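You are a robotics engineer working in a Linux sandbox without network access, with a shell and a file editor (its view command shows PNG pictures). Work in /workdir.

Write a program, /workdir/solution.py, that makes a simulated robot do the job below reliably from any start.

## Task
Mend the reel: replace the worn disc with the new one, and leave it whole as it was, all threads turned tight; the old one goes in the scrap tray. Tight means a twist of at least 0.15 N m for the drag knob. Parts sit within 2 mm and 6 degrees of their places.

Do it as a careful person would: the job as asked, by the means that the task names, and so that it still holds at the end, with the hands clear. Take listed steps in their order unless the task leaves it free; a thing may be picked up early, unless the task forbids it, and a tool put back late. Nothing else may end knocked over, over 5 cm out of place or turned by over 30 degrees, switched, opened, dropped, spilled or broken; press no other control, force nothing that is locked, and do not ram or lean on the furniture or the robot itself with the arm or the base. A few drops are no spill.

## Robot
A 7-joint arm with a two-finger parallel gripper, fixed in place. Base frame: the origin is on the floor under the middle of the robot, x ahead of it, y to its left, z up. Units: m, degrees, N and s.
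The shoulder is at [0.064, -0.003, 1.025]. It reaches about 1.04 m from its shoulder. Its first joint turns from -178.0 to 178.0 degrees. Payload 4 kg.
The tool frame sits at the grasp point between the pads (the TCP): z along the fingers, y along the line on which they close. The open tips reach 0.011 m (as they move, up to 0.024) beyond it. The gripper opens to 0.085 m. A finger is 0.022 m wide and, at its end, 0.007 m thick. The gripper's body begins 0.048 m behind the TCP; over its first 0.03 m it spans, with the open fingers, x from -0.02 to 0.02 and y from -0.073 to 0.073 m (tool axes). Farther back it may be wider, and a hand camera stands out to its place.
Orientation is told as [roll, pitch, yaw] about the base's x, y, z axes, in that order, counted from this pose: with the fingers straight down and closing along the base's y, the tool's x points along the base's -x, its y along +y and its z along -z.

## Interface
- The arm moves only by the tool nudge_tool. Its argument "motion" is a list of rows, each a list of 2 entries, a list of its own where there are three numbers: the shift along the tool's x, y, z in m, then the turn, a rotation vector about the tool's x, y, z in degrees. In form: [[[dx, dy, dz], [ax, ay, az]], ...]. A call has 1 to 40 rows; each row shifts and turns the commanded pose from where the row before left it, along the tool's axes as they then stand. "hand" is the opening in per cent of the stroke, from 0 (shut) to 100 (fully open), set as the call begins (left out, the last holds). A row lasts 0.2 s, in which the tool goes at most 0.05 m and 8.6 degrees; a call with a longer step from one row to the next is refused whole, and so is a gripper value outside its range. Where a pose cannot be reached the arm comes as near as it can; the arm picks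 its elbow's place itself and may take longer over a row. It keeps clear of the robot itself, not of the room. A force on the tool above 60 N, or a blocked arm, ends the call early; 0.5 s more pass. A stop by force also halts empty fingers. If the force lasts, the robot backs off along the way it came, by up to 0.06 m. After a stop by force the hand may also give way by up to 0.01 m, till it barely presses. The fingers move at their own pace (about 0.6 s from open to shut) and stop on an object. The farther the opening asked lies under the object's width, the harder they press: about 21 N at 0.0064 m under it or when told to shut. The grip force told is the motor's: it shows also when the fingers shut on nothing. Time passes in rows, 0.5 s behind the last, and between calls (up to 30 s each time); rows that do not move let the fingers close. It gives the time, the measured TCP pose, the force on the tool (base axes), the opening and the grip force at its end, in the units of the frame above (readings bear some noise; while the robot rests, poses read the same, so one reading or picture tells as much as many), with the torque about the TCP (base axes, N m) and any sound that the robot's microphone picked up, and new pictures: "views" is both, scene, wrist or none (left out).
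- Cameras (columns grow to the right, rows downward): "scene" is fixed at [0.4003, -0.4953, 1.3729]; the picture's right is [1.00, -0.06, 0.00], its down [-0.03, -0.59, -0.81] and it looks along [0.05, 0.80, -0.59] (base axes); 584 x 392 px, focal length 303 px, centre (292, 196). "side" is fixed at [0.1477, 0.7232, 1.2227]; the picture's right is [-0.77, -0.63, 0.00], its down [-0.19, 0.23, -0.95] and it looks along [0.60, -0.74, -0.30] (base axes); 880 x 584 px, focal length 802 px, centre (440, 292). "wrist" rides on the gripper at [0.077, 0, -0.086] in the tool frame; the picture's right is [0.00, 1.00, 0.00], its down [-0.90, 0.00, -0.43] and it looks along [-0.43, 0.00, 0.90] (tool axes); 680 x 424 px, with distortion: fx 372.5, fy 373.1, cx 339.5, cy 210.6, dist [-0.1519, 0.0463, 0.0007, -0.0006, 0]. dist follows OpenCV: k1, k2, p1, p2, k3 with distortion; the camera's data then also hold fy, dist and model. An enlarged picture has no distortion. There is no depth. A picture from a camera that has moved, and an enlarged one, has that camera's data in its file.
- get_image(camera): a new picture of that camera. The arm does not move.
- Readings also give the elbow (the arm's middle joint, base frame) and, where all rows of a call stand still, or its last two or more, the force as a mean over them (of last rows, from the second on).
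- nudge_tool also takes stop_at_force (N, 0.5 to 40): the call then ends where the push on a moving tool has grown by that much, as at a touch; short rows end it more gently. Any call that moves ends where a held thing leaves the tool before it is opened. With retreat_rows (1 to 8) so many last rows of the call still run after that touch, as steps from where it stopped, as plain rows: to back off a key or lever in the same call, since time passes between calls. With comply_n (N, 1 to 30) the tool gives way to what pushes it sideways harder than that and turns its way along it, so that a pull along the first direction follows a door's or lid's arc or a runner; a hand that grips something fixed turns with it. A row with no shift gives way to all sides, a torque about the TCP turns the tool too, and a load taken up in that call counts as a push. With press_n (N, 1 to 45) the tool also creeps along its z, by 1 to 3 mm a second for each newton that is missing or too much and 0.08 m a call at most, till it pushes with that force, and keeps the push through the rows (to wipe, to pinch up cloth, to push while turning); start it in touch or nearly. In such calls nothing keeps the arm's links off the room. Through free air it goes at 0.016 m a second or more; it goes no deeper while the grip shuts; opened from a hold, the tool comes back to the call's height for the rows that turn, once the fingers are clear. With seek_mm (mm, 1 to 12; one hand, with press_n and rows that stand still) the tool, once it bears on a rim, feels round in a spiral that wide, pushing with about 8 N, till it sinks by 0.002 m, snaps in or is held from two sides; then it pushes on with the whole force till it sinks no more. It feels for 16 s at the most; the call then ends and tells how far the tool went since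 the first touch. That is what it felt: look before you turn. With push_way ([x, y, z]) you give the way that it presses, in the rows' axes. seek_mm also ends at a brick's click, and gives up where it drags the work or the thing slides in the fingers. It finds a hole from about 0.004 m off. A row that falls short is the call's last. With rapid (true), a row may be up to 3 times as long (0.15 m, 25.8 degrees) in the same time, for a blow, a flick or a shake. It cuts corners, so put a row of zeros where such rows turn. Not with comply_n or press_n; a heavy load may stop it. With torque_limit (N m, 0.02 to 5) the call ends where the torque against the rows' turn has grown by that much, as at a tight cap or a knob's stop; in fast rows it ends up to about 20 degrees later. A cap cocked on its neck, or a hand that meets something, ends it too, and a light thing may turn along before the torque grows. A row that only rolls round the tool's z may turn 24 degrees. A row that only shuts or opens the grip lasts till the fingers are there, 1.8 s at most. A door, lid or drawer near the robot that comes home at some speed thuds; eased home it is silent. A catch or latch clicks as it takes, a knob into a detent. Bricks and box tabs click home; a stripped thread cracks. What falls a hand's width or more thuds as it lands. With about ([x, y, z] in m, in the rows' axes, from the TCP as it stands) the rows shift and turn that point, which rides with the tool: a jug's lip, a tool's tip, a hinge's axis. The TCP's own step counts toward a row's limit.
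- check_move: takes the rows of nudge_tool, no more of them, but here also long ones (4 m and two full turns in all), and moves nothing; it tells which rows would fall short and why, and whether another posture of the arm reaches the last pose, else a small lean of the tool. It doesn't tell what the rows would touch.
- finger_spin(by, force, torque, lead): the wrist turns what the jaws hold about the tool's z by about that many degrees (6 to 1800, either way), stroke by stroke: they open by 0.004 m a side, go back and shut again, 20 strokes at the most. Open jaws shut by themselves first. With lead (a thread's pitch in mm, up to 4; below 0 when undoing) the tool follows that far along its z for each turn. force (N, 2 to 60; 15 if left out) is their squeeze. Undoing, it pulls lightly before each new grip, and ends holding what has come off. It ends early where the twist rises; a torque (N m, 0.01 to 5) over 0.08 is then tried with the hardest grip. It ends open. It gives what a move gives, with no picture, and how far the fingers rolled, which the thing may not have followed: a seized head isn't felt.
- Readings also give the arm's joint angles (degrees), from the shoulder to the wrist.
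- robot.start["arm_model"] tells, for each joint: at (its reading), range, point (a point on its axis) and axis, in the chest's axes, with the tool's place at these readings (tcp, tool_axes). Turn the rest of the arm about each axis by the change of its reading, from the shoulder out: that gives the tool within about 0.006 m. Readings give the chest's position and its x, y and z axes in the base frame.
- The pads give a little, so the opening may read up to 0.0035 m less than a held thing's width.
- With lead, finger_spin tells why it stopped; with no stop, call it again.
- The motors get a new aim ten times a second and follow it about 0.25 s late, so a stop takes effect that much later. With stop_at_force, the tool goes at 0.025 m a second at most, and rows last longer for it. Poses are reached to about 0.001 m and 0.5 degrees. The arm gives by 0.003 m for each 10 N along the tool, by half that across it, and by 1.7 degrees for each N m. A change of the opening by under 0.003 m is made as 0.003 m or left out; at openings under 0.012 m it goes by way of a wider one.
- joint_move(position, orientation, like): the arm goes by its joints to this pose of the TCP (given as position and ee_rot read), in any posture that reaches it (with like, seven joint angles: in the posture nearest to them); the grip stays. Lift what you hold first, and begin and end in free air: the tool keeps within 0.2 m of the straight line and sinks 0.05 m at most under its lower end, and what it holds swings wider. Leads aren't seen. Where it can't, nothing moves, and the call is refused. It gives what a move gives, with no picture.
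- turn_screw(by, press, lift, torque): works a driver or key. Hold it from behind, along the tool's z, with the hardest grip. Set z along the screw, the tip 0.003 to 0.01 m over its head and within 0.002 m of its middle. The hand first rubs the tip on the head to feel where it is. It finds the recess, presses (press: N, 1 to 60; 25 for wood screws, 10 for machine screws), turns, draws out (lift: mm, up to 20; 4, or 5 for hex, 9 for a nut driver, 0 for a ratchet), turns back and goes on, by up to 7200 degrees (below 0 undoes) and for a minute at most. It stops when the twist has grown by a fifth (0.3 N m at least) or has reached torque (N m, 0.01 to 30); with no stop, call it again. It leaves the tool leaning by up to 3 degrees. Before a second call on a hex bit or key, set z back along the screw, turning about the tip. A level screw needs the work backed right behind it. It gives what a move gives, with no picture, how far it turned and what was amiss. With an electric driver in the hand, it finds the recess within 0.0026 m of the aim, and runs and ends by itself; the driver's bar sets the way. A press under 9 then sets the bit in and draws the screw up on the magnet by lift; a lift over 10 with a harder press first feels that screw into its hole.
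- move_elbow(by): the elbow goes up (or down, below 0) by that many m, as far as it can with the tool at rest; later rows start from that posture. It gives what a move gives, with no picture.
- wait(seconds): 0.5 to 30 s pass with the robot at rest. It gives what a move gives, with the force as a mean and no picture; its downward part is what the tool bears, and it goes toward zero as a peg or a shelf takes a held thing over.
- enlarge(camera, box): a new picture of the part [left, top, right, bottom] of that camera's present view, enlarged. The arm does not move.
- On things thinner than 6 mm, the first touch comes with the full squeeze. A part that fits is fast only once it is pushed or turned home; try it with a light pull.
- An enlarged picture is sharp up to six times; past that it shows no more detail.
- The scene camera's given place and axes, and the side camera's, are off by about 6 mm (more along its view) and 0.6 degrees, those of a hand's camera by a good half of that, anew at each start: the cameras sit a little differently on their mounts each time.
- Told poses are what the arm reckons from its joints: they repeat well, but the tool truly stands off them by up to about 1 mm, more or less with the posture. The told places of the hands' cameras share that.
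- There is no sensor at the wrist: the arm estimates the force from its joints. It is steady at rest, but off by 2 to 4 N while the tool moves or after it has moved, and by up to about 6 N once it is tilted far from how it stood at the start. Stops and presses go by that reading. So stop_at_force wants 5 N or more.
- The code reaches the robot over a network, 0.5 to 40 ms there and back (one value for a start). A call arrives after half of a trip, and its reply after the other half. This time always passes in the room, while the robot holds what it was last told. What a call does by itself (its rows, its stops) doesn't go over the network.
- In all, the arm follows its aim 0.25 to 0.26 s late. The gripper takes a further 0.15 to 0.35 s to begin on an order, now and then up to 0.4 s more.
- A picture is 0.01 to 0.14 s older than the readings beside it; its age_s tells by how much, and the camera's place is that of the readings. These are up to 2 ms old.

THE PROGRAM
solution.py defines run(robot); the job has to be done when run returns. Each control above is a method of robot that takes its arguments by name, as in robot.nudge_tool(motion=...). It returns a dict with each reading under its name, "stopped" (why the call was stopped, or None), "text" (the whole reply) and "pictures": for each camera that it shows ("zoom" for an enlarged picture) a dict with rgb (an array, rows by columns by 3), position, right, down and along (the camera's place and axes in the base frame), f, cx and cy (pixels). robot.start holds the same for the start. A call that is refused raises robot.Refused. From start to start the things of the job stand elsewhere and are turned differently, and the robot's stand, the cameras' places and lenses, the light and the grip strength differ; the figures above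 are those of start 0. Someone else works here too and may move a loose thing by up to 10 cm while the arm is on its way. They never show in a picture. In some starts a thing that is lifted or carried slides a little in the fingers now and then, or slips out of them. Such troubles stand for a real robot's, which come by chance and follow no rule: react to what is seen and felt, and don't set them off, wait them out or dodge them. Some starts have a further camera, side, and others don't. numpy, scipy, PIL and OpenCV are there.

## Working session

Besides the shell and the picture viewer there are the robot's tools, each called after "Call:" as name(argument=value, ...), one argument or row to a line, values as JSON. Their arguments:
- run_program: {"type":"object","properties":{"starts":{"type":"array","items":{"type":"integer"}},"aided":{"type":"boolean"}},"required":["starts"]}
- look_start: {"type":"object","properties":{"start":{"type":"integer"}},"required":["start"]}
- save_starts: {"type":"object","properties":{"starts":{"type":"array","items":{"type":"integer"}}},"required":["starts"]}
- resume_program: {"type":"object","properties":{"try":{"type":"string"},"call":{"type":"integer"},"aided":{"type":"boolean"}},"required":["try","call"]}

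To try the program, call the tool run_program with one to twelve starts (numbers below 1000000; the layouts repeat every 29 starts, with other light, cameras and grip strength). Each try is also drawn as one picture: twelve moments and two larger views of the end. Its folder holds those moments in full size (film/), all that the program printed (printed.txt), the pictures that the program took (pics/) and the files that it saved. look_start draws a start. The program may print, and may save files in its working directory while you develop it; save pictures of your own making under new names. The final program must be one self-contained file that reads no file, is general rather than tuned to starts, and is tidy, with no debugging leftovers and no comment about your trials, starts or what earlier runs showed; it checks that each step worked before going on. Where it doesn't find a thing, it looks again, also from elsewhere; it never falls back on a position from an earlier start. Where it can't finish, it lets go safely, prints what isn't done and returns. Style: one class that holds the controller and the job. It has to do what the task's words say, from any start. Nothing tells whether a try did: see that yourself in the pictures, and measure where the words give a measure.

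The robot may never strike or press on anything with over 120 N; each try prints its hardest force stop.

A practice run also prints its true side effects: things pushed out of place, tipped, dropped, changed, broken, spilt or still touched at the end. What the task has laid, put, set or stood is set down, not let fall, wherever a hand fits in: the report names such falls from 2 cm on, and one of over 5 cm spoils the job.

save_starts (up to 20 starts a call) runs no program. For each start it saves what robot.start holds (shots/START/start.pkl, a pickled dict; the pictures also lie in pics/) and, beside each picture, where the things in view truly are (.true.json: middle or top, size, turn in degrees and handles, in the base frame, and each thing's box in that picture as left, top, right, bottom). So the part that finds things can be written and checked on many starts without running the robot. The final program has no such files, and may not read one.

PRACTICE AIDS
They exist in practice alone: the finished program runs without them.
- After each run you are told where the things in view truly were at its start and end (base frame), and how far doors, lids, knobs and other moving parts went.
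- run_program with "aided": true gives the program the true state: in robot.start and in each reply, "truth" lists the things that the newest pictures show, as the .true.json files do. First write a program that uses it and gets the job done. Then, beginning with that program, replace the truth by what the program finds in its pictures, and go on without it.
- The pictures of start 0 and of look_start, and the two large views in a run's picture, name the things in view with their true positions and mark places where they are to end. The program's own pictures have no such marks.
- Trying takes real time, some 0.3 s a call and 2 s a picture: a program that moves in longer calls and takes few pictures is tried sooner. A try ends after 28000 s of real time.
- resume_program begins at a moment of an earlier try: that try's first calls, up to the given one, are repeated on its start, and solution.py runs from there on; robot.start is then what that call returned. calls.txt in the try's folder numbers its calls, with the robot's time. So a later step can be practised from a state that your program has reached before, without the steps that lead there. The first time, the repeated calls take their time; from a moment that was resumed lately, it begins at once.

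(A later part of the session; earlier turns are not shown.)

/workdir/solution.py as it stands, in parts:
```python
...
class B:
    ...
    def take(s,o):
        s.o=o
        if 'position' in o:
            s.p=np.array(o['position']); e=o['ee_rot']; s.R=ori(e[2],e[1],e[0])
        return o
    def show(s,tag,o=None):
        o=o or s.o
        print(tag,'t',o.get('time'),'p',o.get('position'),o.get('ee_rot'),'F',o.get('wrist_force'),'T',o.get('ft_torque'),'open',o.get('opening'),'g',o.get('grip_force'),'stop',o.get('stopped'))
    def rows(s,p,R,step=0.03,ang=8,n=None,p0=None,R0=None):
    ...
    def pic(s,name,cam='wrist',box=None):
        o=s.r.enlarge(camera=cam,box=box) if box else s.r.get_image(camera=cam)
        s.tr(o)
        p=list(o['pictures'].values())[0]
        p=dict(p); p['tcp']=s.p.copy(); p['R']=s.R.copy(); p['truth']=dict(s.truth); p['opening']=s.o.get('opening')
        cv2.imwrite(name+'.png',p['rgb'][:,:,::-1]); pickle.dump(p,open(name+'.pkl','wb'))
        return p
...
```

View /workdir/view/a.png

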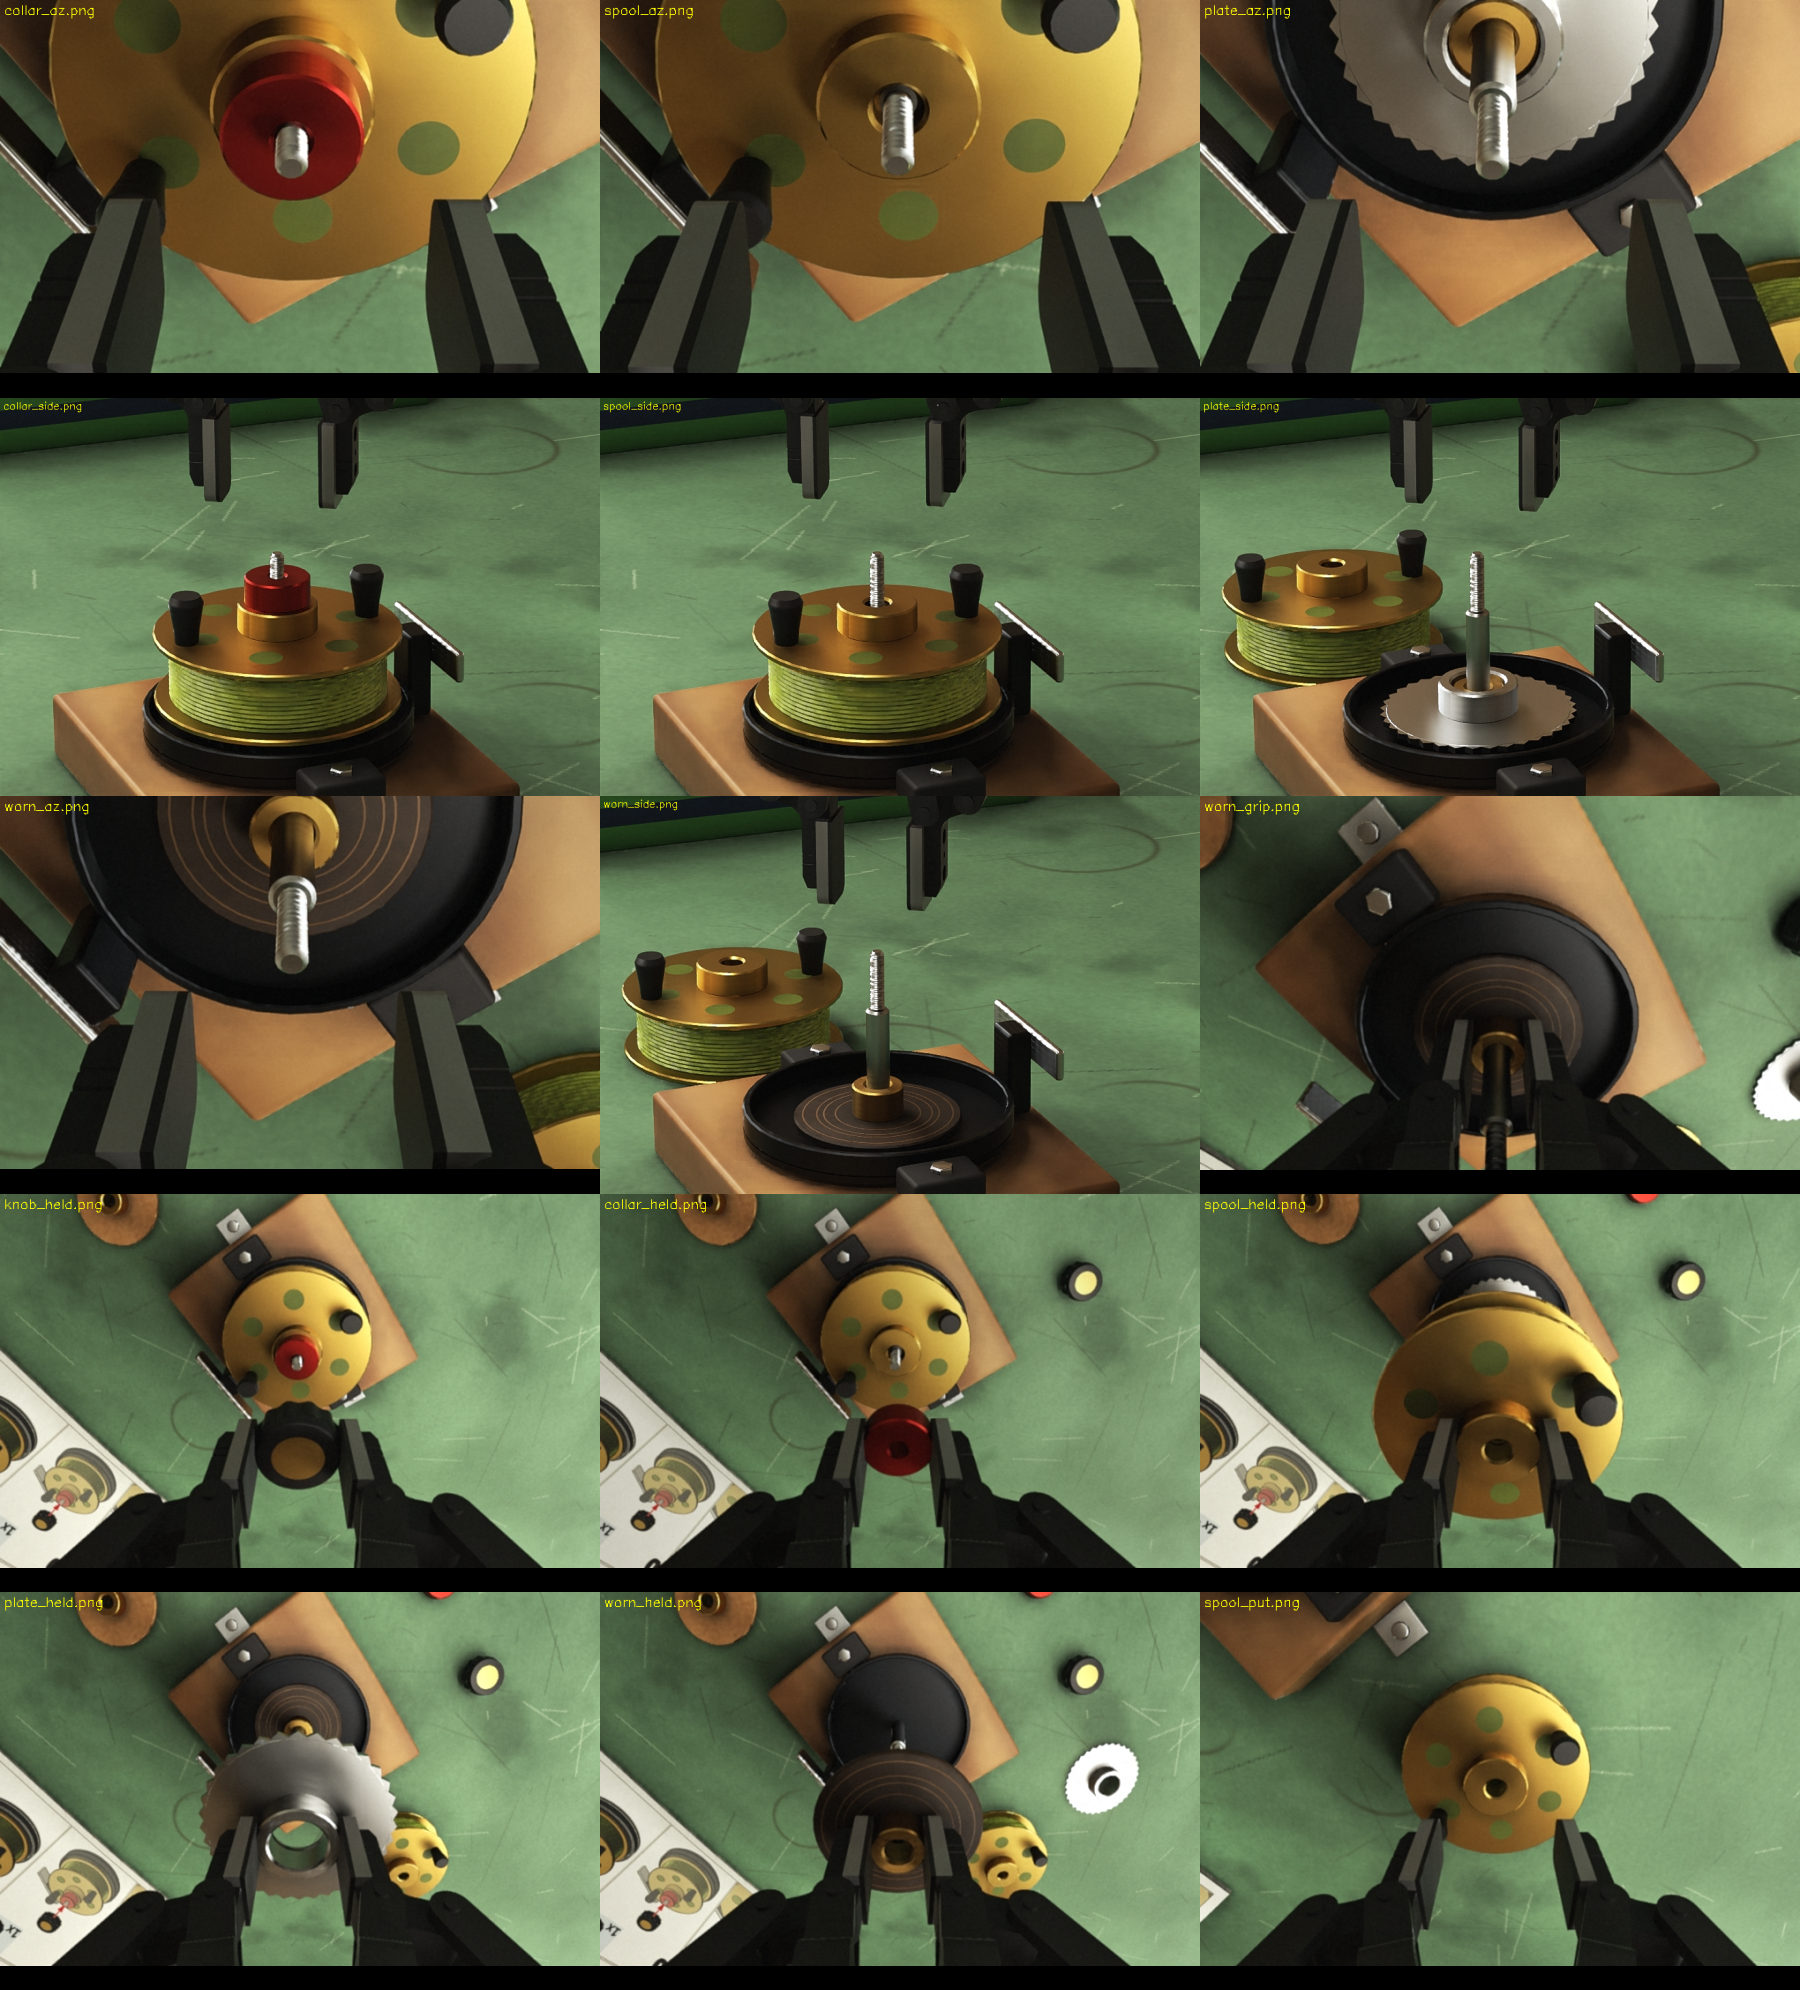

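```bash
cd /workdir; cat > tools/aided.py <<'E'
import numpy as np, cv2, pickle
from scipy.spatial.transform import Rotation as Rot
DOWN=np.diag([-1.,1.,-1.])
STILL=[[0,0,0],[0,0,0]]
def ori(yaw=0,pitch=0,roll=0):
    return Rot.from_euler('xyz',[roll,pitch,yaw],degrees=True).as_matrix()@DOWN
def wrap(a): return (a+180)%360-180
PARTS={'drag knob':dict(w=.034,h=.018,tip=.002,seat=.834),
 'drag collar':dict(w=.027,h=.012,tip=.001,seat=.822),
 'line spool':dict(w=.0325,h=.053,tip=.034,seat=.778),
 'ratchet plate':dict(w=.0325,h=.016,tip=.005,seat=.770),
 'worn disc':dict(w=.021,h=.0175,tip=.0055,seat=.766),
 'new disc':dict(w=.021,h=.0175,tip=.0055,seat=.766)}
REACH=.024
class B:
    def __init__(s,robot):
        s.r=robot; s.take(robot.start); s.n=0; s.truth={}; s.tr(robot.start); s.log=[]
    def tr(s,o):
        s.seen=set()
        for x in o.get('truth') or []:
            if 'centre' in x or x['name'] not in s.truth: s.truth[x['name']]=x
            s.seen.add(x['name'])
    def take(s,o):
        s.o=o; s.p=np.array(o['position']); e=o['ee_rot']; s.R=ori(e[2],e[1],e[0]); s.yaw=e[2]
        for l in o['text'].split('\n'):
            if l.split(':')[0] not in ('time','position','ee_rot','wrist_force','ft_torque','opening','grip_force','joint angles','elbow','chest position','chest axes','mean force',"joints allow a turn about the tool's z of"): print('      !',o['time'],l[:200])
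        return o
    def show(s,tag):
        o=s.o
        print(tag,'t',o.get('time'),'p',o.get('position'),o.get('ee_rot'),'F',o.get('wrist_force'),'T',o.get('ft_torque'),'open',o.get('opening'),'g',o.get('grip_force'),'j',np.round(o['joint angles']).astype(int).tolist())
    def rows(s,rows,**k):
        for i in range(0,len(rows),40):
            o=s.take(s.r.nudge_tool(motion=rows[i:i+40],**k))
            if o['stopped']: break
        return o
    def go(s,p,yaw=None,pitch=0,roll=0,step=0.03,**k):
        turn=0 if yaw is None else wrap(yaw-s.yaw)
        j7=s.o['joint angles'][6]
        turn=min((turn-360,turn,turn+360),key=lambda t:abs(j7+t)) if abs(j7+turn)>165 else turn
        e0=np.array(s.o['ee_rot'],float); e1=np.array([roll,pitch,s.yaw+turn]); d=np.array(p)-s.p
        n=max(1,int(np.ceil(max(np.linalg.norm(d)/step,np.abs(e1-e0).sum()/8.2))))
        Rs=[ori(*(e0+(e1-e0)*i/n)[::-1]) for i in range(n+1)]
        return s.rows([[(Rs[i].T@d/n).tolist(),Rot.from_matrix(Rs[i].T@Rs[i+1]).as_rotvec(degrees=True).tolist()] for i in range(n)],**k)
    def fine(s,p,yaw=None,tol=.0003,**k):
        for i in range(4):
            s.go(p,yaw,**k)
            if np.linalg.norm(s.p-p)<tol: break
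        print('   fine',i+1,np.round((s.p-p)*1e3,1))
    def dz(s,d,step=.005,**k):
        n=max(1,int(np.ceil(abs(d)/step)))
        return s.rows([[(s.R.T@[0,0,d/n]).tolist(),[0,0,0]]]*n,**k)
    def hand(s,w,n=1,**k):
        return s.take(s.r.nudge_tool(motion=[STILL]*n,hand=float(np.clip(w/.085*100,0,100)),**k))
    def pic(s,tag,cam='wrist',box=None):
        o=s.r.enlarge(camera=cam,box=box) if box else s.r.get_image(camera=cam)
        s.tr(o)
        p=dict(list(o['pictures'].values())[0]); p.update(tag=tag,tcp=s.p.copy(),R=s.R.copy(),truth={k:s.truth[k] for k in s.seen},opening=s.o.get('opening'))
        name='d%03d_%s'%(s.n,tag.replace(' ','_')); s.n+=1
        cv2.imwrite(name+'.png',p.pop('rgb')[:,:,::-1]); pickle.dump(p,open(name+'.pkl','wb'))
    def jm(s,p,yaw,pitch=0):
        az=np.degrees(np.arctan2(p[1],p[0]-0.06))
        return s.take(s.r.joint_move(position=list(map(float,p)),orientation=[0,pitch,yaw],like=[az,30,0,70,0,80,wrap(180-az+yaw)]))
    def at(s,n):
        t=s.truth[n]; return np.array([*t['centre'][:2],t['foot_top_z'][0]])
    def tell(s,n):
        t=s.truth[n]; print('    truth',n,t['centre'],t['foot_top_z'],'yaw',t['yaw'],'tilt',t['tilt'],'seen' if n in s.seen else 'OLD', 'rel',np.round((np.array(t['centre'])-s.p)*1e3,1))
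    def holds(s,n):
        ok=abs(s.o['opening']-PARTS[n]['w'])<.004
        if not ok:
            s.show('LOST '+n); s.take(s.r.wait(seconds=2)); s.pic('lost '+n); s.tell(n); s.pic('lost side',cam='side'); s.tell(n)
        return ok
    def pick(s,n,seated=False):
        P=PARTS[n]
        for attempt in range(3):
            s.go([*s.p[:2],max(s.p[2],.9)])
            f=s.at(n)
            s.go([*f[:2],.9],180,hand=100); s.pic('over '+n); s.tell(n)
            if not seated:
                f=s.at(n); s.go([*f[:2],.9],180); s.go([*f[:2],f[2]+P['h']+.05]); s.pic('near '+n); s.pic('nearz '+n,box=[220,150,460,300]); s.tell(n); f=s.at(n)
            s.fine(np.array([*f[:2],(.85 if seated else f[2]+P['h']+.005)+REACH]),hand=(P['w']+.014)/.085*100)
            s.dz(f[2]+P['tip']+REACH-s.p[2],stop_at_force=10); s.show(n+' at')
            s.hand(P['w']-.010); s.show(n+' grip')
            if not s.holds(n): s.hand(.06); s.dz(.05); continue
            s.pic('grip '+n); s.pic('gripz '+n,box=[220,190,460,340]); s.tell(n)
            s.dz((.853-f[2]) if seated else .02); s.show(n+' lifted')
            if s.holds(n): return True
            if s.truth[n]['tilt']>10: raise RuntimeError('tilted')
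            seated=seated and np.linalg.norm(s.at(n)[:2]-s.c)<.005
        raise RuntimeError('pick')
    def inhand(s,n):
        s.pic('held '+n); s.pic('heldz '+n,box=[220,190,460,340]); s.tell(n); return s.at(n)-s.p
    def put(s,n,xy,z):
        while True:
            off=s.inhand(n)
            s.go([*s.p[:2],.853-off[2]],180); s.go([*xy,.853-off[2]],180)
            if s.holds(n):
                s.go([*xy,z-off[2]+.012])
                if s.holds(n): break
            s.hand(.085)
            if s.truth[n]['tilt']>10: raise RuntimeError('tilted')
            s.pick(n)
        s.inhand(n)
        s.dz(-.02,step=.002,stop_at_force=6); s.show(n+' down')
        s.hand(PARTS[n]['w']+.016); s.dz(.05,step=.01); s.pic('put '+n); s.tell(n)
    def over_spindle(s,n,yaw=180):
        while True:
            s.pick(n)
            off=s.at(n)-s.p; z=PARTS[n]['tip']+REACH
            s.go([*s.p[:2],.853+z]); 
            if s.holds(n):
                s.go([*s.c,.853+z],yaw)
                if s.holds(n): break
            s.hand(.085)
            if s.truth[n]['tilt']>10: raise RuntimeError('tilted')
        off=s.inhand(n); off[:2]=np.where(np.abs(off[:2])<.0012,0,off[:2])
        s.fine(np.array([*s.c,.849])-off); return off
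    def mount(s,n):
        P=PARTS[n]; off=s.over_spindle(n)
        goal=P['seat']-off[2]
        s.dz(goal-.004-s.p[2],step=.003,stop_at_force=10); s.show(n+' in, short by %.1f'%((s.p[2]-goal)*1e3))
        if s.p[2]-goal>.002:
            s.rows([STILL]*10,press_n=12,seek_mm=3); s.show('seek')
            s.dz(goal-.004-s.p[2],step=.003,stop_at_force=10); s.show(n+' in, short by %.1f'%((s.p[2]-goal)*1e3))
        s.hand(P['w']+.014); s.go([*s.p[:2],.89],step=.01); s.pic('mounted '+n); s.tell(n)
    def unscrew(s):
        s.go([*s.c,.9],90,hand=55); s.fine(np.array([*s.c,.86])); s.hand(.024); s.pic('grip knob'); s.pic('gripz knob',box=[220,190,460,340])
        for i in range(4):
            o=s.take(s.r.finger_spin(by=-1440,lead=-1.0,force=20,torque=0.6)); s.show('spin')
            if o['opening']<.037: break
        s.dz(.015); s.pic('off knob'); s.tell('drag knob')
    def screw(s):
        n='drag knob'; off=s.over_spindle(n,270)
        s.dz(-.02,step=.002,stop_at_force=6); s.show('knob touch'); s.pic('touch knob'); s.tell(n)
        s.rows([[[0,0,0],[0,0,12]]]*18,press_n=5); s.show('first turn'); s.pic('turned knob'); s.tell(n)
        s.dz(.004,step=.001,stop_at_force=8); s.show('pull')
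        s.dz(-.002,step=.001,stop_at_force=8); s.show('relax')
        s.hand(.046); s.go(s.p,160); s.go(s.p,270)
        for i in range(3):
            o=s.take(s.r.finger_spin(by=1440,lead=1.0,force=20,torque=0.25)); s.show('spin'); s.pic('spun knob'); s.tell(n)
            if o['stopped']: break
        s.go([*s.c,.95],180,hand=100); s.pic('end')
    def job(s):
        s.jm([0.5,0.05,1.15],180); s.show('jm')
        s.go([0.68,0.05,1.16],180,pitch=22); s.show('overview'); s.pic('overview')
        s.c=c=s.at('drag knob')[:2]
        for yaw,z,dx,dy in ((180,.97,0,0),(180,.89,0,0),(90,.89,0,0),(90,.95,.03,.04),(180,.92,-.03,-.05),(270,.95,.03,-.04),(270,.89,0,0)):
            s.go([c[0]+dx,c[1]+dy,z],yaw); s.pic('cal')
        s.go([*c,.89],180,hand=0); s.dz(-.025,step=.002,stop_at_force=6); s.show('touch'); s.dz(.02)
        s.unscrew()
        s.put('drag knob',c+[-.16,.08],.73)
        for n,xy in (('drag collar',c+[-.17,-.02]),('line spool',c+[0.02,.19]),('ratchet plate',c+[-.12,.19])):
            s.pick(n,True); s.put(n,xy,.73)
        s.go([*s.p[:2],.9]); t=np.array(s.truth['scrap tray'].get('centre') or s.truth['scrap tray']['top'])
        s.go([t[0],t[1],.92],hand=100); s.pic('tray')
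        s.truth.setdefault('worn disc',dict(centre=[*c,.775],foot_top_z=[.766,.783],yaw=0,tilt=0))
        s.pick('worn disc',True); t=np.array(s.truth['scrap tray'].get('centre') or s.truth['scrap tray']['top']); s.put('worn disc',t[:2],.734)
        s.go([*s.p[:2],.9]); s.go([*c,.9]); s.pic('bare')
        for n in ('new disc','ratchet plate','line spool','drag collar'): s.mount(n)
        s.screw()
def run(robot):
    b=B(robot)
    try: b.job()
    except RuntimeError as e:
        print('gave up',e); b.go([*b.p[:2],1.0]); b.pic('gaveup')
E
cp tools/aided.py solution.py
```

```text
(no output)
```

Call:
run_program(
  starts=[0,2,3],
  aided=true,
)

```text
start 0: the program ran to its end; ended at 443 s after 219 calls; force stops 0; side effects: none; picture: runs/008_start0/film.png
truly, at the start (base frame, m): new disc middle [0.646, 0.012, 0.739], turned -160.0 degrees; line spool middle [0.71, 0.15, 0.804], turned -90.0 degrees; drag collar middle [0.71, 0.15, 0.828], turned -90.0 degrees; drag knob middle [0.71, 0.15, 0.843], turned -90.0 degrees; scrap tray top [0.687, -0.12, 0.734], turned 177.0 degrees
truly, at the end (base frame, m): new disc middle [0.71, 0.15, 0.775], turned -158.0 degrees; ratchet plate middle [0.711, 0.15, 0.778], turned -95.0 degrees; line spool middle [0.676, 0.48, 0.757], turned 113.0 degrees; drag collar middle [0.541, 0.131, 0.736], turned -90.0 degrees; drag knob middle [0.55, 0.231, 0.739], turned -180.0 degrees; worn disc middle [0.689, -0.119, 0.743], turned -89.0 degrees; scrap tray top [0.687, -0.12, 0.734], turned 177.0 degrees; leaflet middle [1.003, 0.191, 0.863], turned -79.0 degrees; scrap tray middle [0.687, -0.12, 0.741], turned 177.0 degrees
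.7 j [41, 60, 18, 63, -19, 59, -22]
    truth ratchet plate [0.589, 0.344, 0.738] [0.73, 0.746] yaw -92.0 tilt 0 seen rel [  0.1   1.6 -21.3]
ratchet plate lifted t 402.2 p [0.5887, 0.3421, 0.7792] [-0.2, -0.1, 180.0] F [-1.3, 1.2, 0.3] T [-0.31, -0.05, -0.01] open 0.0341 g 21.0 j [41, 59, 18, 62, -18, 61, -22]
    truth ratchet plate [0.711, 0.151, 0.86] [0.851, 0.868] yaw -92.0 tilt 0 seen rel [  0.7   1.6 -21. ]
   fine 4 [ 0.5 -0.1  0. ]
ratchet plate in, short by -0.8 t 414.7 p [0.71, 0.1483, 0.7992] [0.0, 0.1, -180.0] F [-3.1, -1.0, 7.1] T [-0.12, 0.19, 0.15] open 0.0337 g 20.6 j [20, 63, 19, 49, -18, 70, -4]
    truth ratchet plate [0.711, 0.15, 0.778] [0.77, 0.786] yaw -95.0 tilt 0 seen rel [   0.9    1.9 -108.3]
      ! 422.6 out of reach, approached as far as the arm can: row 5 (row 5: joint 4 at its end (1 is at the shoulder); short by 0.021 m and 0.0 degrees)
    truth line spool [0.721, 0.297, 0.76] [0.729, 0.79] yaw -84.0 tilt 4 seen rel [   3.4   20.5 -138.9]
      ! 423.6 out of reach, approached as far as the arm can: row 1 (row 1: joint 4 at its end (1 is at the shoulder); short by 0.018 m and 0.0 degrees)
    truth line spool [0.721, 0.297, 0.76] [0.729, 0.79] yaw -84.0 tilt 4 seen rel [  0.1   0.1 -71.1]
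   fine 4 [-0.5 -0.8 -0.1]
line spool at t 430.0 p [0.7212, 0.2969, 0.7879] [0.3, 0.0, -180.0] F [0.2, -1.1, 2.3] T [0.09, 0.06, 0.07] open 0.0473 g 0.4 j [26, 78, 18, 15, -18, 88, -22]
line spool grip t 431.2 p [0.7215, 0.2967, 0.79] [0.4, 0.1, -180.0] F [-0.5, -2.0, 5.2] T [0.16, 0.09, 0.07] open 0.0341 g 21.1 j [26, 78, 18, 15, -18, 88, -22]
    truth line spool [0.722, 0.297, 0.76] [0.729, 0.79] yaw -84.0 tilt 4 seen rel [  0.5   0.3 -30. ]
line spool lifted t 432.6 p [0.7211, 0.2961, 0.8067] [0.3, -0.1, 180.0] F [0.0, 0.3, -0.9] T [0.02, 0.07, 0.02] open 0.0341 g 21.0 j [26, 77, 18, 13, -18, 91, -22]
      ! 435.7 out of reach, approached as far as the arm can: row 3 (row 3: joint 4 at its end (1 is at the shoulder); short by 0.018 m and 0.0 degrees)
      ! 438.1 stopped in row 6: the held thing left the tool; the commanded pose is now the measured one
LOST line spool t 438.1 p [0.7115, 0.1581, 0.9255] [-2.0, 1.3, -179.4] F [-0.1, 1.8, 3.1] T [-0.09, 0.13, 0.05] open 0.0224 g 0.9 j [20, 56, 24, 40, -22, 85, -4]
    truth line spool [0.717, 0.175, 0.881] [0.811, 0.95] yaw -63.0 tilt 55 seen rel [  5.4  17.2 -44.5]
    truth line spool [0.717, 0.175, 0.881] [0.811, 0.95] yaw -63.0 tilt 55 seen rel [  5.4  17.2 -44.5]
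gave up tilted

start 2: the program ran to its end; ended at 727 s after 337 calls; force stops 0; side effects: none; picture: runs/008_start2/film.png
truly, at the start (base frame, m): new disc middle [0.697, -0.062, 0.739], turned -86.0 degrees; line spool middle [0.66, 0.15, 0.804], turned -90.0 degrees; drag collar middle [0.66, 0.15, 0.828], turned -90.0 degrees; drag knob middle [0.66, 0.15, 0.843], turned -90.0 degrees; scrap tray top [0.73, -0.18, 0.734], turned -90.0 degrees
truly, at the end (base frame, m): line spool middle [0.66, 0.15, 0.804], turned -89.0 degrees; drag collar middle [0.66, 0.15, 0.828], turned -74.0 degrees; drag knob middle [0.66, 0.15, 0.843], turned -115.0 degrees; worn disc middle [0.731, -0.18, 0.743], turned -89.0 degrees; scrap tray top [0.73, -0.18, 0.734], turned -90.0 degrees; leaflet middle [0.875, 0.191, 0.863], turned -89.0 degrees; scrap tray middle [0.73, -0.18, 0.741], turned -90.0 degrees
 -0.3, -180.0] F [-0.1, 2.0, 2.4] T [-0.45, 0.06, 0.06] open 0.0336 g 44.2 j [36, 44, 0, 103, -1, 33, -34]
    truth drag knob [0.435, 0.268, 0.739] [0.73, 0.748] yaw 176.0 tilt 0 seen rel [  0.    2.  -17.1]
drag knob lifted t 532.7 p [0.435, 0.266, 0.7765] [0.1, -0.3, -180.0] F [-1.6, 0.4, -1.3] T [-0.3, -0.21, -0.02] open 0.0336 g 44.4 j [36, 41, 1, 103, -1, 36, -34]
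    truth drag knob [0.661, 0.151, 0.862] [0.853, 0.871] yaw -94.0 tilt 1 seen rel [  0.4   0.9 -17.5]
   fine 4 [-0.6 -0.2  0.5]
      ! 541.8 stopped in row 6: the force on the tool changed by as much as was asked; the commanded pose now lies on the row's line, as far along as the tool got
knob touch t 541.8 p [0.6594, 0.1495, 0.8684] [-0.1, 0.2, -89.8] F [-0.2, 0.0, 3.9] T [-0.1, 0.0, -0.03] open 0.0336 g 44.4 j [5, 52, -21, 60, 17, 70, 66]
    truth drag knob [0.661, 0.15, 0.851] [0.842, 0.861] yaw -94.0 tilt 0 seen rel [  1.6   0.5 -17.4]
first turn t 548.2 p [0.659, 0.1479, 0.8657] [0.1, 0.3, 53.7] F [-4.0, -2.6, 5.1] T [-0.37, -0.04, 0.12] open 0.0336 g 43.7 j [26, 53, 29, 62, -24, 72, -126]
    truth drag knob [0.66, 0.15, 0.848] [0.839, 0.857] yaw 51.0 tilt 0 seen rel [  1.    2.1 -17.7]
pull t 549.6 p [0.6591, 0.1479, 0.8657] [0.3, 0.4, 53.6] F [-2.0, -2.5, -0.7] T [-0.22, -0.06, 0.08] open 0.0336 g 43.8 j [26, 53, 29, 61, -24, 72, -126]
relax t 550.5 p [0.6591, 0.1479, 0.8657] [0.4, 0.2, 53.7] F [-2.2, -2.9, 2.3] T [-0.13, 0.26, 0.07] open 0.0336 g 43.8 j [26, 53, 29, 61, -24, 72, -126]
      ! 624.5 fingers rolled: 970.0
      ! 624.5 strokes: 6
spin t 624.5 p [0.6593, 0.1488, 0.866] [-0.8, 0.4, 20.0] F [0.0, -0.5, 2.0] T [-0.04, 0.0, 0.14] open 0.0499 g 0.0 j [30, 54, 36, 62, -29, 73, -157]
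    truth drag knob [0.66, 0.15, 0.846] [0.837, 0.855] yaw 162.0 tilt 0 seen rel [  0.7   1.2 -20. ]
      ! 686.9 fingers rolled: 720.0
      ! 686.9 strokes: 5
spin t 686.9 p [0.6595, 0.1486, 0.8667] [-0.2, 0.7, 19.6] F [-0.5, 1.1, 2.2] T [-0.33, -0.21, 0.0] open 0.0487 g 0.1 j [29, 54, 36, 61, -29, 74, -158]
    truth drag knob [0.66, 0.15, 0.844] [0.835, 0.853] yaw 162.0 tilt 0 seen rel [  0.5   1.4 -22.7]
      ! 725.8 fingers rolled: 270.0
      ! 725.8 strokes: 4
      ! 725.8 stopped: the twist at the wrist rose to the torque asked for
spin t 725.8 p [0.6582, 0.1489, 0.8676] [0.7, -0.4, 162.6] F [-0.2, -1.1, 3.1] T [0.05, -0.05, 0.07] open 0.0492 g 0.1 j [16, 51, 4, 60, -3, 70, -30]
    truth drag knob [0.66, 0.15, 0.843] [0.834, 0.852] yaw -115.0 tilt 0 seen rel [  1.8   1.1 -24.6]

start 3: the program ran to its end; ended at 482 s after 270 calls; force stops 0; side effects: none; picture: runs/008_start3/film.png
truly, at the start (base frame, m): new disc middle [0.492, -0.04, 0.739], turned -54.0 degrees; ratchet plate middle [0.56, 0.15, 0.778], turned -90.0 degrees; line spool middle [0.56, 0.15, 0.804], turned -90.0 degrees; drag collar middle [0.56, 0.15, 0.828], turned -90.0 degrees; drag knob middle [0.56, 0.15, 0.843], turned -90.0 degrees; scrap tray top [0.63, -0.18, 0.734], turned -90.0 degrees; scrap tray middle [0.63, -0.18, 0.741], turned -90.0 degrees; fishing vest box middle [0.7, -0.445, 0.76], turned -88.0 degrees
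truly, at the end (base frame, m): new disc middle [0.56, 0.15, 0.775], turned -48.0 degrees; ratchet plate middle [0.561, 0.151, 0.778], turned -90.0 degrees; line spool middle [0.574, 0.346, 0.756], turned 0.0 degrees; drag collar middle [0.39, 0.13, 0.736], turned -91.0 degrees; drag knob middle [0.401, 0.23, 0.739], turned 180.0 degrees; worn disc middle [0.63, -0.18, 0.743], turned -90.0 degrees; scrap tray top [0.63, -0.18, 0.734], turned -90.0 degrees; leaflet middle [0.843, 0.153, 0.863], turned -82.0 degrees
0.3467, 0.7978] [0.1, 0.1, -179.9] F [-0.6, 0.7, 3.0] T [-0.05, -0.07, -0.09] open 0.0227 g 0.5 j [34, 56, 1, 64, -1, 60, -33]
    truth line spool [0.574, 0.346, 0.756] [0.73, 0.783] yaw 0.0 tilt 0 seen rel [  0.   -0.7 -41.8]
    truth line spool [0.574, 0.346, 0.756] [0.73, 0.783] yaw 0.0 tilt 0 seen rel [  0.   -0.7 -41.8]
    truth line spool [0.574, 0.346, 0.756] [0.73, 0.783] yaw 0.0 tilt 0 seen rel [  -0.4   -0.5 -143.2]
    truth line spool [0.574, 0.346, 0.756] [0.73, 0.783] yaw 0.0 tilt 0 seen rel [  0.   -0.1 -77.8]
   fine 4 [-0.2  0.1 -0.2]
      ! 456.4 stopped in row 5: the force on the tool changed by as much as was asked; the commanded pose now lies on the row's line, as far along as the tool got
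line spool at t 456.4 p [0.5741, 0.3463, 0.7978] [-0.2, 0.1, 179.8] F [-0.7, 1.7, 0.2] T [-0.2, -0.01, -0.09] open 0.0465 g 0.1 j [34, 55, 1, 65, -1, 60, -33]
line spool grip t 457.5 p [0.5741, 0.3463, 0.7979] [-0.2, 0.1, 179.8] F [-0.5, 1.5, 0.5] T [-0.17, 0.02, -0.08] open 0.0224 g 0.1 j [34, 55, 1, 65, -1, 60, -33]
LOST line spool t 457.5 p [0.5741, 0.3463, 0.7979] [-0.2, 0.1, 179.8] F [-0.5, 1.5, 0.5] T [-0.17, 0.02, -0.08] open 0.0224 g 0.1 j [34, 55, 1, 65, -1, 60, -33]
    truth line spool [0.574, 0.346, 0.756] [0.73, 0.783] yaw 0.0 tilt 0 seen rel [ -0.1  -0.3 -41.9]
    truth line spool [0.574, 0.346, 0.756] [0.73, 0.783] yaw 0.0 tilt 0 seen rel [ -0.1  -0.3 -41.9]
    truth line spool [0.574, 0.346, 0.756] [0.73, 0.783] yaw 0.0 tilt 0 seen rel [  -0.3   -0.2 -144.2]
    truth line spool [0.574, 0.346, 0.756] [0.73, 0.783] yaw 0.0 tilt 0 seen rel [ -0.5   0.7 -76.2]
   fine 4 [0.6 0.1 0.6]
      ! 472.8 stopped in row 5: the force on the tool changed by as much as was asked; the commanded pose now lies on the row's line, as far along as the tool got
line spool at t 472.8 p [0.5748, 0.3462, 0.7982] [-0.3, 0.1, -179.9] F [-0.6, 1.8, -0.9] T [-0.27, -0.08, -0.27] open 0.0465 g 0.0 j [34, 55, 1, 64, -1, 60, -33]
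line spool grip t 473.9 p [0.5747, 0.3462, 0.798] [0.2, 0.0, -179.9] F [-0.5, 1.8, -0.4] T [-0.27, -0.04, -0.28] open 0.0224 g 0.1 j [34, 56, 1, 64, -1, 61, -33]
LOST line spool t 473.9 p [0.5747, 0.3462, 0.798] [0.2, 0.0, -179.9] F [-0.5, 1.8, -0.4] T [-0.27, -0.04, -0.28] open 0.0224 g 0.1 j [34, 56, 1, 64, -1, 61, -33]
    truth line spool [0.575, 0.346, 0.756] [0.73, 0.783] yaw 0.0 tilt 0 seen rel [  0.2  -0.2 -42.2]
    truth line spool [0.575, 0.346, 0.756] [0.73, 0.783] yaw 0.0 tilt 0 seen rel [  0.2  -0.2 -42.2]
gave up pick
```

```bash
cd /workdir; ls runs
```

```text
003_start1
004_start1
005_start1
006_start1
007_start1
008_start0
008_start2
008_start3
```

```bash
cd /workdir; cat > tools/brief.sh <<'E'
#!/bin/bash
grep -v "fine\|the force on the tool changed" $1/printed.txt | sed -e 's/ T \[[^]]*\]//' -e 's/    truth/  ~/' -e 's/ seen rel/ rel/' -e 's/  */ /g' | cut -c1-170
E
chmod +x tools/brief.sh; tools/brief.sh runs/008_start0 | grep -n -i "spool\|spin\|!\|touch\|overview"; echo; tools/brief.sh runs/008_start3 | grep -i "spool\|spin\|LOST" | head -32; echo;  tools/brief.sh runs/008_start2 | grep -i "LOST\|short\|seek\|!\|spin"
```

```text
2:overview t 9.6 p [0.68, 0.0495, 1.1607] [0.1, 22.1, 179.6] F [-0.7, 1.7, 1.1] open 0.0851 g 0.1 j [6, 28, 2, 53, 1, 77, -5]
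3: ! 17.6 out of reach, approached as far as the arm can: row 3 (row 3: joint 4 at its end (1 is at the shoulder); short by 0.01 m and 0.0 degrees)
4:touch t 30.2 p [0.7107, 0.1504, 0.8756] [-0.2, -0.4, -180.0] F [-0.4, -0.3, 2.3] open 0.0 g 10.9 j [14, 59, 4, 42, -4, 80, -11]
5: ! 102.0 fingers rolled: -810.0
6: ! 102.0 strokes: 5
7:spin t 102.0 p [0.7104, 0.1483, 0.8622] [0.0, -0.5, -0.1] F [0.4, 0.5, 0.5] open 0.0499 g 0.1 j [4, 62, -30, 44, 27, 79, 156]
8: ! 172.6 fingers rolled: -720.0
9: ! 172.6 strokes: 5
10:spin t 172.6 p [0.7102, 0.1481, 0.8644] [0.5, 0.1, -0.6] F [-0.1, -0.3, 0.4] open 0.0499 g 0.0 j [3, 62, -30, 43, 26, 80, 156]
11: ! 243.4 fingers rolled: -720.0
12: ! 243.4 strokes: 5
13: ! 243.4 stopped: it has come off its thread and is still held
14:spin t 243.4 p [0.7101, 0.1485, 0.8725] [0.5, 0.2, -0.2] F [-0.9, 1.3, 0.8] open 0.0337 g 21.0 j [4, 62, -29, 42, 25, 81, 157]
29: ~ line spool [0.71, 0.15, 0.804] [0.778, 0.831] yaw -90.0 tilt 0 rel [ -0.2 1.2 -95.3]
30:line spool at t 288.8 p [0.7099, 0.1501, 0.836] [0.1, 0.0, 180.0] F [-0.6, -0.1, 1.8] open 0.046 g 0.0 j [14, 60, 3, 46, -2, 74, -12]
31:line spool grip t 289.9 p [0.71, 0.1487, 0.8356] [0.3, 0.0, 179.9] F [-0.5, -2.1, 1.2] open 0.0341 g 21.1 j [14, 60, 3, 46, -2, 74, -12]
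32: ~ line spool [0.71, 0.15, 0.804] [0.778, 0.831] yaw -90.0 tilt 0 rel [ 0. 1.3 -31.6]
33:line spool lifted t 293.6 p [0.7102, 0.1497, 0.911] [0.1, 0.1, 180.0] F [-0.6, 0.9, -2.1] open 0.0341 g 20.7 j [14, 57, 3, 39, -2, 84, -12]
34: ~ line spool [0.71, 0.151, 0.88] [0.853, 0.907] yaw -90.0 tilt 0 rel [ -0.2 1.3 -31. ]
35: ! 296.9 out of reach, approached as far as the arm can: row 5 (row 5: joint 4 at its end (1 is at the shoulder); short by 0.019 m and 0.0 degrees)
36: ! 299.3 out of reach, approached as far as the arm can: row 2 (row 2: joint 4 at its end (1 is at the shoulder); short by 0.009 m and 0.0 degrees)
37: ~ line spool [0.722, 0.292, 0.843] [0.815, 0.87] yaw -90.0 tilt 1 rel [ 0.3 1.4 -30.7]
38:line spool down t 301.9 p [0.7213, 0.2904, 0.8538] [-0.3, 0.6, -179.9] F [0.1, 1.1, 0.0] open 0.0341 g 21.0 j [25, 74, 16, 12, -15, 94, -22]
39: ! 304.8 out of reach, approached as far as the arm can: row 5 (row 5: joint 4 at its end (1 is at the shoulder); short by 0.011 m and 0.0 degrees)
40: ~ line spool [0.721, 0.297, 0.76] [0.729, 0.79] yaw -84.0 tilt 4 rel [ 1.6 6.8 -133.4]
41: ! 305.6 out of reach, approached as far as the arm can: row 1 (row 1: joint 4 at its end (1 is at the shoulder); short by 0.005 m and 1.0 degrees)
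78: ! 422.6 out of reach, approached as far as the arm can: row 5 (row 5: joint 4 at its end (1 is at the shoulder); short by 0.021 m and 0.0 degrees)
79: ~ line spool [0.721, 0.297, 0.76] [0.729, 0.79] yaw -84.0 tilt 4 rel [ 3.4 20.5 -138.9]
80: ! 423.6 out of reach, approached as far as the arm can: row 1 (row 1: joint 4 at its end (1 is at the shoulder); short by 0.018 m and 0.0 degrees)
81: ~ line spool [0.721, 0.297, 0.76] [0.729, 0.79] yaw -84.0 tilt 4 rel [ 0.1 0.1 -71.1]
82:line spool at t 430.0 p [0.7212, 0.2969, 0.7879] [0.3, 0.0, -180.0] F [0.2, -1.1, 2.3] open 0.0473 g 0.4 j [26, 78, 18, 15, -18, 88, -22]
83:line spool grip t 431.2 p [0.7215, 0.2967, 0.79] [0.4, 0.1, -180.0] F [-0.5, -2.0, 5.2] open 0.0341 g 21.1 j [26, 78, 18, 15, -18, 88, -22]
84: ~ line spool [0.722, 0.297, 0.76] [0.729, 0.79] yaw -84.0 tilt 4 rel [ 0.5 0.3 -30. ]
85:line spool lifted t 432.6 p [0.7211, 0.2961, 0.8067] [0.3, -0.1, 180.0] F [0.0, 0.3, -0.9] open 0.0341 g 21.0 j [26, 77, 18, 13, -18, 91, -22]
86: ! 435.7 out of reach, approached as far as the arm can: row 3 (row 3: joint 4 at its end (1 is at the shoulder); short by 0.018 m and 0.0 degrees)
87: ! 438.1 stopped in row 6: the held thing left the tool; the commanded pose is now the measured one
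88:LOST line spool t 438.1 p [0.7115, 0.1581, 0.9255] [-2.0, 1.3, -179.4] F [-0.1, 1.8, 3.1] open 0.0224 g 0.9 j [20, 56, 24, 40, -22, 85, -4]
89: ~ line spool [0.717, 0.175, 0.881] [0.811, 0.95] yaw -63.0 tilt 55 rel [ 5.4 17.2 -44.5]
90: ~ line spool [0.717, 0.175, 0.881] [0.811, 0.95] yaw -63.0 tilt 55 rel [ 5.4 17.2 -44.5]

spin t 101.5 p [0.5605, 0.1498, 0.8625] [0.3, -0.4, 30.1] F [0.3, 0.1, -0.4] open 0.05 g 0.1 j [-11, 50, -52, 85, 41, 65, 162]
spin t 172.4 p [0.5602, 0.1496, 0.8647] [-0.1, 0.3, 40.0] F [0.1, 1.7, 0.1] open 0.0486 g 0.0 j [-12, 51, -54, 84, 43, 67, 171]
spin t 241.0 p [0.5605, 0.1495, 0.8716] [-0.1, -0.3, 40.0] F [-0.1, 1.7, 0.0] open 0.0336 g 30.5 j [-12, 50, -54, 84, 42, 67, 171]
 ~ line spool [0.56, 0.15, 0.804] [0.778, 0.831] yaw -90.0 tilt 0 rel [ -0.8 0. -95.3]
line spool at t 283.0 p [0.5608, 0.1501, 0.8359] [0.1, 0.0, -179.9] F [0.3, 1.3, 0.3] open 0.0465 g 0.1 j [18, 41, 2, 87, -1, 52, -16]
line spool grip t 284.1 p [0.5608, 0.15, 0.8362] [0.1, 0.0, -179.9] F [0.3, 1.1, 0.5] open 0.0339 g 30.7 j [18, 41, 2, 87, -1, 52, -16]
 ~ line spool [0.56, 0.15, 0.804] [0.778, 0.831] yaw -90.0 tilt 0 rel [ -0.8 0. -32.2]
line spool lifted t 287.7 p [0.5607, 0.1497, 0.911] [0.1, 0.0, -179.9] F [0.3, 1.1, -2.2] open 0.0339 g 30.6 j [18, 36, 2, 82, -1, 62, -16]
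 ~ line spool [0.56, 0.15, 0.879] [0.853, 0.906] yaw -90.0 tilt 0 rel [ -0.7 0.3 -32. ]
 ~ line spool [0.579, 0.34, 0.769] [0.742, 0.796] yaw -90.0 tilt 0 rel [ -1. 0. -31.3]
line spool down t 294.2 p [0.5804, 0.3401, 0.788] [0.0, 0.1, 179.9] F [-0.9, 0.1, 0.3] open 0.0339 g 30.2 j [34, 56, 2, 64, -2, 59, -32]
 ~ line spool [0.58, 0.34, 0.756] [0.73, 0.783] yaw -90.0 tilt 0 rel [ 0.3 0.1 -82.1]
 ~ line spool [0.58, 0.34, 0.756] [0.73, 0.783] yaw -90.0 tilt 0 rel [ -0.2 -0.4 -143.5]
 ~ line spool [0.58, 0.34, 0.756] [0.73, 0.783] yaw -90.0 tilt 0 rel [ 0. 0.6 -77.8]
line spool at t 422.9 p [0.5794, 0.3399, 0.7876] [-0.1, 0.0, -179.9] F [-1.4, 0.7, -0.4] open 0.0473 g 0.1 j [34, 56, 1, 64, -1, 59, -32]
line spool grip t 424.0 p [0.5794, 0.3399, 0.7874] [-0.1, 0.0, -179.9] F [-1.4, 0.9, -0.3] open 0.0339 g 30.9 j [34, 56, 1, 64, -1, 59, -32]
 ~ line spool [0.58, 0.34, 0.757] [0.73, 0.783] yaw -90.0 tilt 0 rel [ 0.6 0.1 -30.4]
line spool lifted t 425.4 p [0.5792, 0.3398, 0.8082] [-0.1, 0.0, -179.9] F [-0.3, 0.3, -3.2] open 0.0339 g 30.9 j [34, 55, 1, 64, -1, 62, -32]
LOST line spool t 426.9 p [0.5796, 0.3397, 0.9115] [-0.1, 0.0, -179.9] F [0.3, 1.1, -1.0] open 0.022 g 0.0 j [34, 49, 1, 56, -1, 75, -32]
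 ~ line spool [0.574, 0.346, 0.756] [0.73, 0.783] yaw 0.0 tilt 0 rel [ -5.6 6.3 -155.4]
 ~ line spool [0.574, 0.346, 0.756] [0.73, 0.783] yaw 0.0 tilt 0 rel [ -5.6 6.3 -155.4]
 ~ line spool [0.574, 0.346, 0.756] [0.73, 0.783] yaw 0.0 tilt 0 rel [ -0.2 -0.5 -144.4]
 ~ line spool [0.574, 0.346, 0.756] [0.73, 0.783] yaw 0.0 tilt 0 rel [ 0.2 -0.1 -76.4]
line spool at t 439.5 p [0.5747, 0.3466, 0.7965] [-0.1, 0.0, -179.9] F [-0.7, 0.5, -0.2] open 0.0455 g 0.0 j [34, 56, 1, 64, -1, 60, -33]
line spool grip t 440.8 p [0.574, 0.3467, 0.7978] [0.1, 0.1, -179.9] F [-0.6, 0.7, 3.0] open 0.0227 g 0.5 j [34, 56, 1, 64, -1, 60, -33]
LOST line spool t 440.8 p [0.574, 0.3467, 0.7978] [0.1, 0.1, -179.9] F [-0.6, 0.7, 3.0] open 0.0227 g 0.5 j [34, 56, 1, 64, -1, 60, -33]
 ~ line spool [0.574, 0.346, 0.756] [0.73, 0.783] yaw 0.0 tilt 0 rel [ 0. -0.7 -41.8]
 ~ line spool [0.574, 0.346, 0.756] [0.73, 0.783] yaw 0.0 tilt 0 rel [ 0. -0.7 -41.8]
 ~ line spool [0.574, 0.346, 0.756] [0.73, 0.783] yaw 0.0 tilt 0 rel [ -0.4 -0.5 -143.2]
 ~ line spool [0.574, 0.346, 0.756] [0.73, 0.783] yaw 0.0 tilt 0 rel [ 0. -0.1 -77.8]
line spool at t 456.4 p [0.5741, 0.3463, 0.7978] [-0.2, 0.1, 179.8] F [-0.7, 1.7, 0.2] open 0.0465 g 0.1 j [34, 55, 1, 65, -1, 60, -33]
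line spool grip t 457.5 p [0.5741, 0.3463, 0.7979] [-0.2, 0.1, 179.8] F [-0.5, 1.5, 0.5] open 0.0224 g 0.1 j [34, 55, 1, 65, -1, 60, -33]

 ! 104.0 fingers rolled: -820.0
 ! 104.0 strokes: 5
spin t 104.0 p [0.6595, 0.1486, 0.8629] [-0.3, 0.2, 9.6] F [-0.9, -1.1, -0.1] open 0.0499 g 0.1 j [-2, 57, -39, 60, 34, 74, 157]
 ! 175.1 fingers rolled: -720.0
 ! 175.1 strokes: 5
spin t 175.1 p [0.6591, 0.148, 0.8651] [0.7, 0.1, 10.0] F [0.9, -0.5, -0.1] open 0.0487 g 0.0 j [-3, 56, -39, 60, 33, 73, 158]
 ! 244.2 fingers rolled: -720.0
 ! 244.2 strokes: 5
 ! 244.2 stopped: it has come off its thread and is still held
spin t 244.2 p [0.6594, 0.1483, 0.8719] [0.5, 0.3, 10.2] F [-0.1, -2.8, 0.5] open 0.0336 g 44.7 j [-2, 56, -39, 59, 32, 74, 158]
 ! 299.5 stopped in row 4: the held thing left the tool; the commanded pose is now the measured one
LOST line spool t 299.5 p [0.6811, 0.3402, 0.7995] [0.0, -0.1, -179.9] F [-0.6, -1.3, 1.6] open 0.0223 g 0.0 j [29, 71, 3, 28, -3, 81, -28]
new disc in, short by -0.6 t 413.1 p [0.6619, 0.1482, 0.7958] [0.1, -0.2, 179.9] F [-1.2, -1.7, 8.1] open 0.0216 g 43.3 j [14, 56, 2, 64, -2, 61, -13]
ratchet plate in, short by 12.7 t 442.1 p [0.6597, 0.1498, 0.8124] [-0.2, 0.2, 179.9] F [-1.9, 0.4, 2.9] open 0.0341 g 44.7 j [14, 54, 1, 65, -1, 61, -13]
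 ! 446.9 the tool went since the first touch: [-0.0009, -0.0023, -0.0137]
 ! 446.9 stopped in row 10: it sank and bears again, or is held from two sides; the commanded pose is now the measured one
seek t 446.9 p [0.6587, 0.1477, 0.7985] [0.0, 0.5, 179.8] F [0.6, -0.2, 3.6] open 0.0341 g 44.8 j [14, 55, 2, 66, -1, 59, -13]
ratchet plate in, short by -1.2 t 447.6 p [0.6591, 0.1477, 0.7985] [-0.1, 0.6, 179.8] F [-1.7, 0.8, 8.4] open 0.0341 g 44.9 j [14, 55, 2, 66, -1, 59, -13]
line spool in, short by -0.7 t 476.0 p [0.6603, 0.1485, 0.8362] [-0.1, 0.1, 179.9] F [-2.3, -1.4, 9.6] open 0.0341 g 45.1 j [14, 52, 1, 63, -1, 64, -13]
drag collar in, short by 0.3 t 498.5 p [0.6608, 0.1487, 0.8456] [0.0, 0.0, -180.0] F [-2.2, -0.8, 10.5] open 0.0269 g 37.4 j [14, 52, 1, 62, -1, 66, -13]
LOST drag knob t 512.8 p [0.4624, 0.2521, 0.7552] [-0.2, -0.4, 180.0] F [-1.0, 0.0, 2.9] open 0.0245 g 0.1 j [32, 45, 0, 100, -1, 35, -31]
 ! 624.5 fingers rolled: 970.0
 ! 624.5 strokes: 6
spin t 624.5 p [0.6593, 0.1488, 0.866] [-0.8, 0.4, 20.0] F [0.0, -0.5, 2.0] open 0.0499 g 0.0 j [30, 54, 36, 62, -29, 73, -157]
 ! 686.9 fingers rolled: 720.0
 ! 686.9 strokes: 5
spin t 686.9 p [0.6595, 0.1486, 0.8667] [-0.2, 0.7, 19.6] F [-0.5, 1.1, 2.2] open 0.0487 g 0.1 j [29, 54, 36, 61, -29, 74, -158]
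 ! 725.8 fingers rolled: 270.0
 ! 725.8 strokes: 4
 ! 725.8 stopped: the twist at the wrist rose to the torque asked for
spin t 725.8 p [0.6582, 0.1489, 0.8676] [0.7, -0.4, 162.6] F [-0.2, -1.1, 3.1] open 0.0492 g 0.1 j [16, 51, 4, 60, -3, 70, -30]
```

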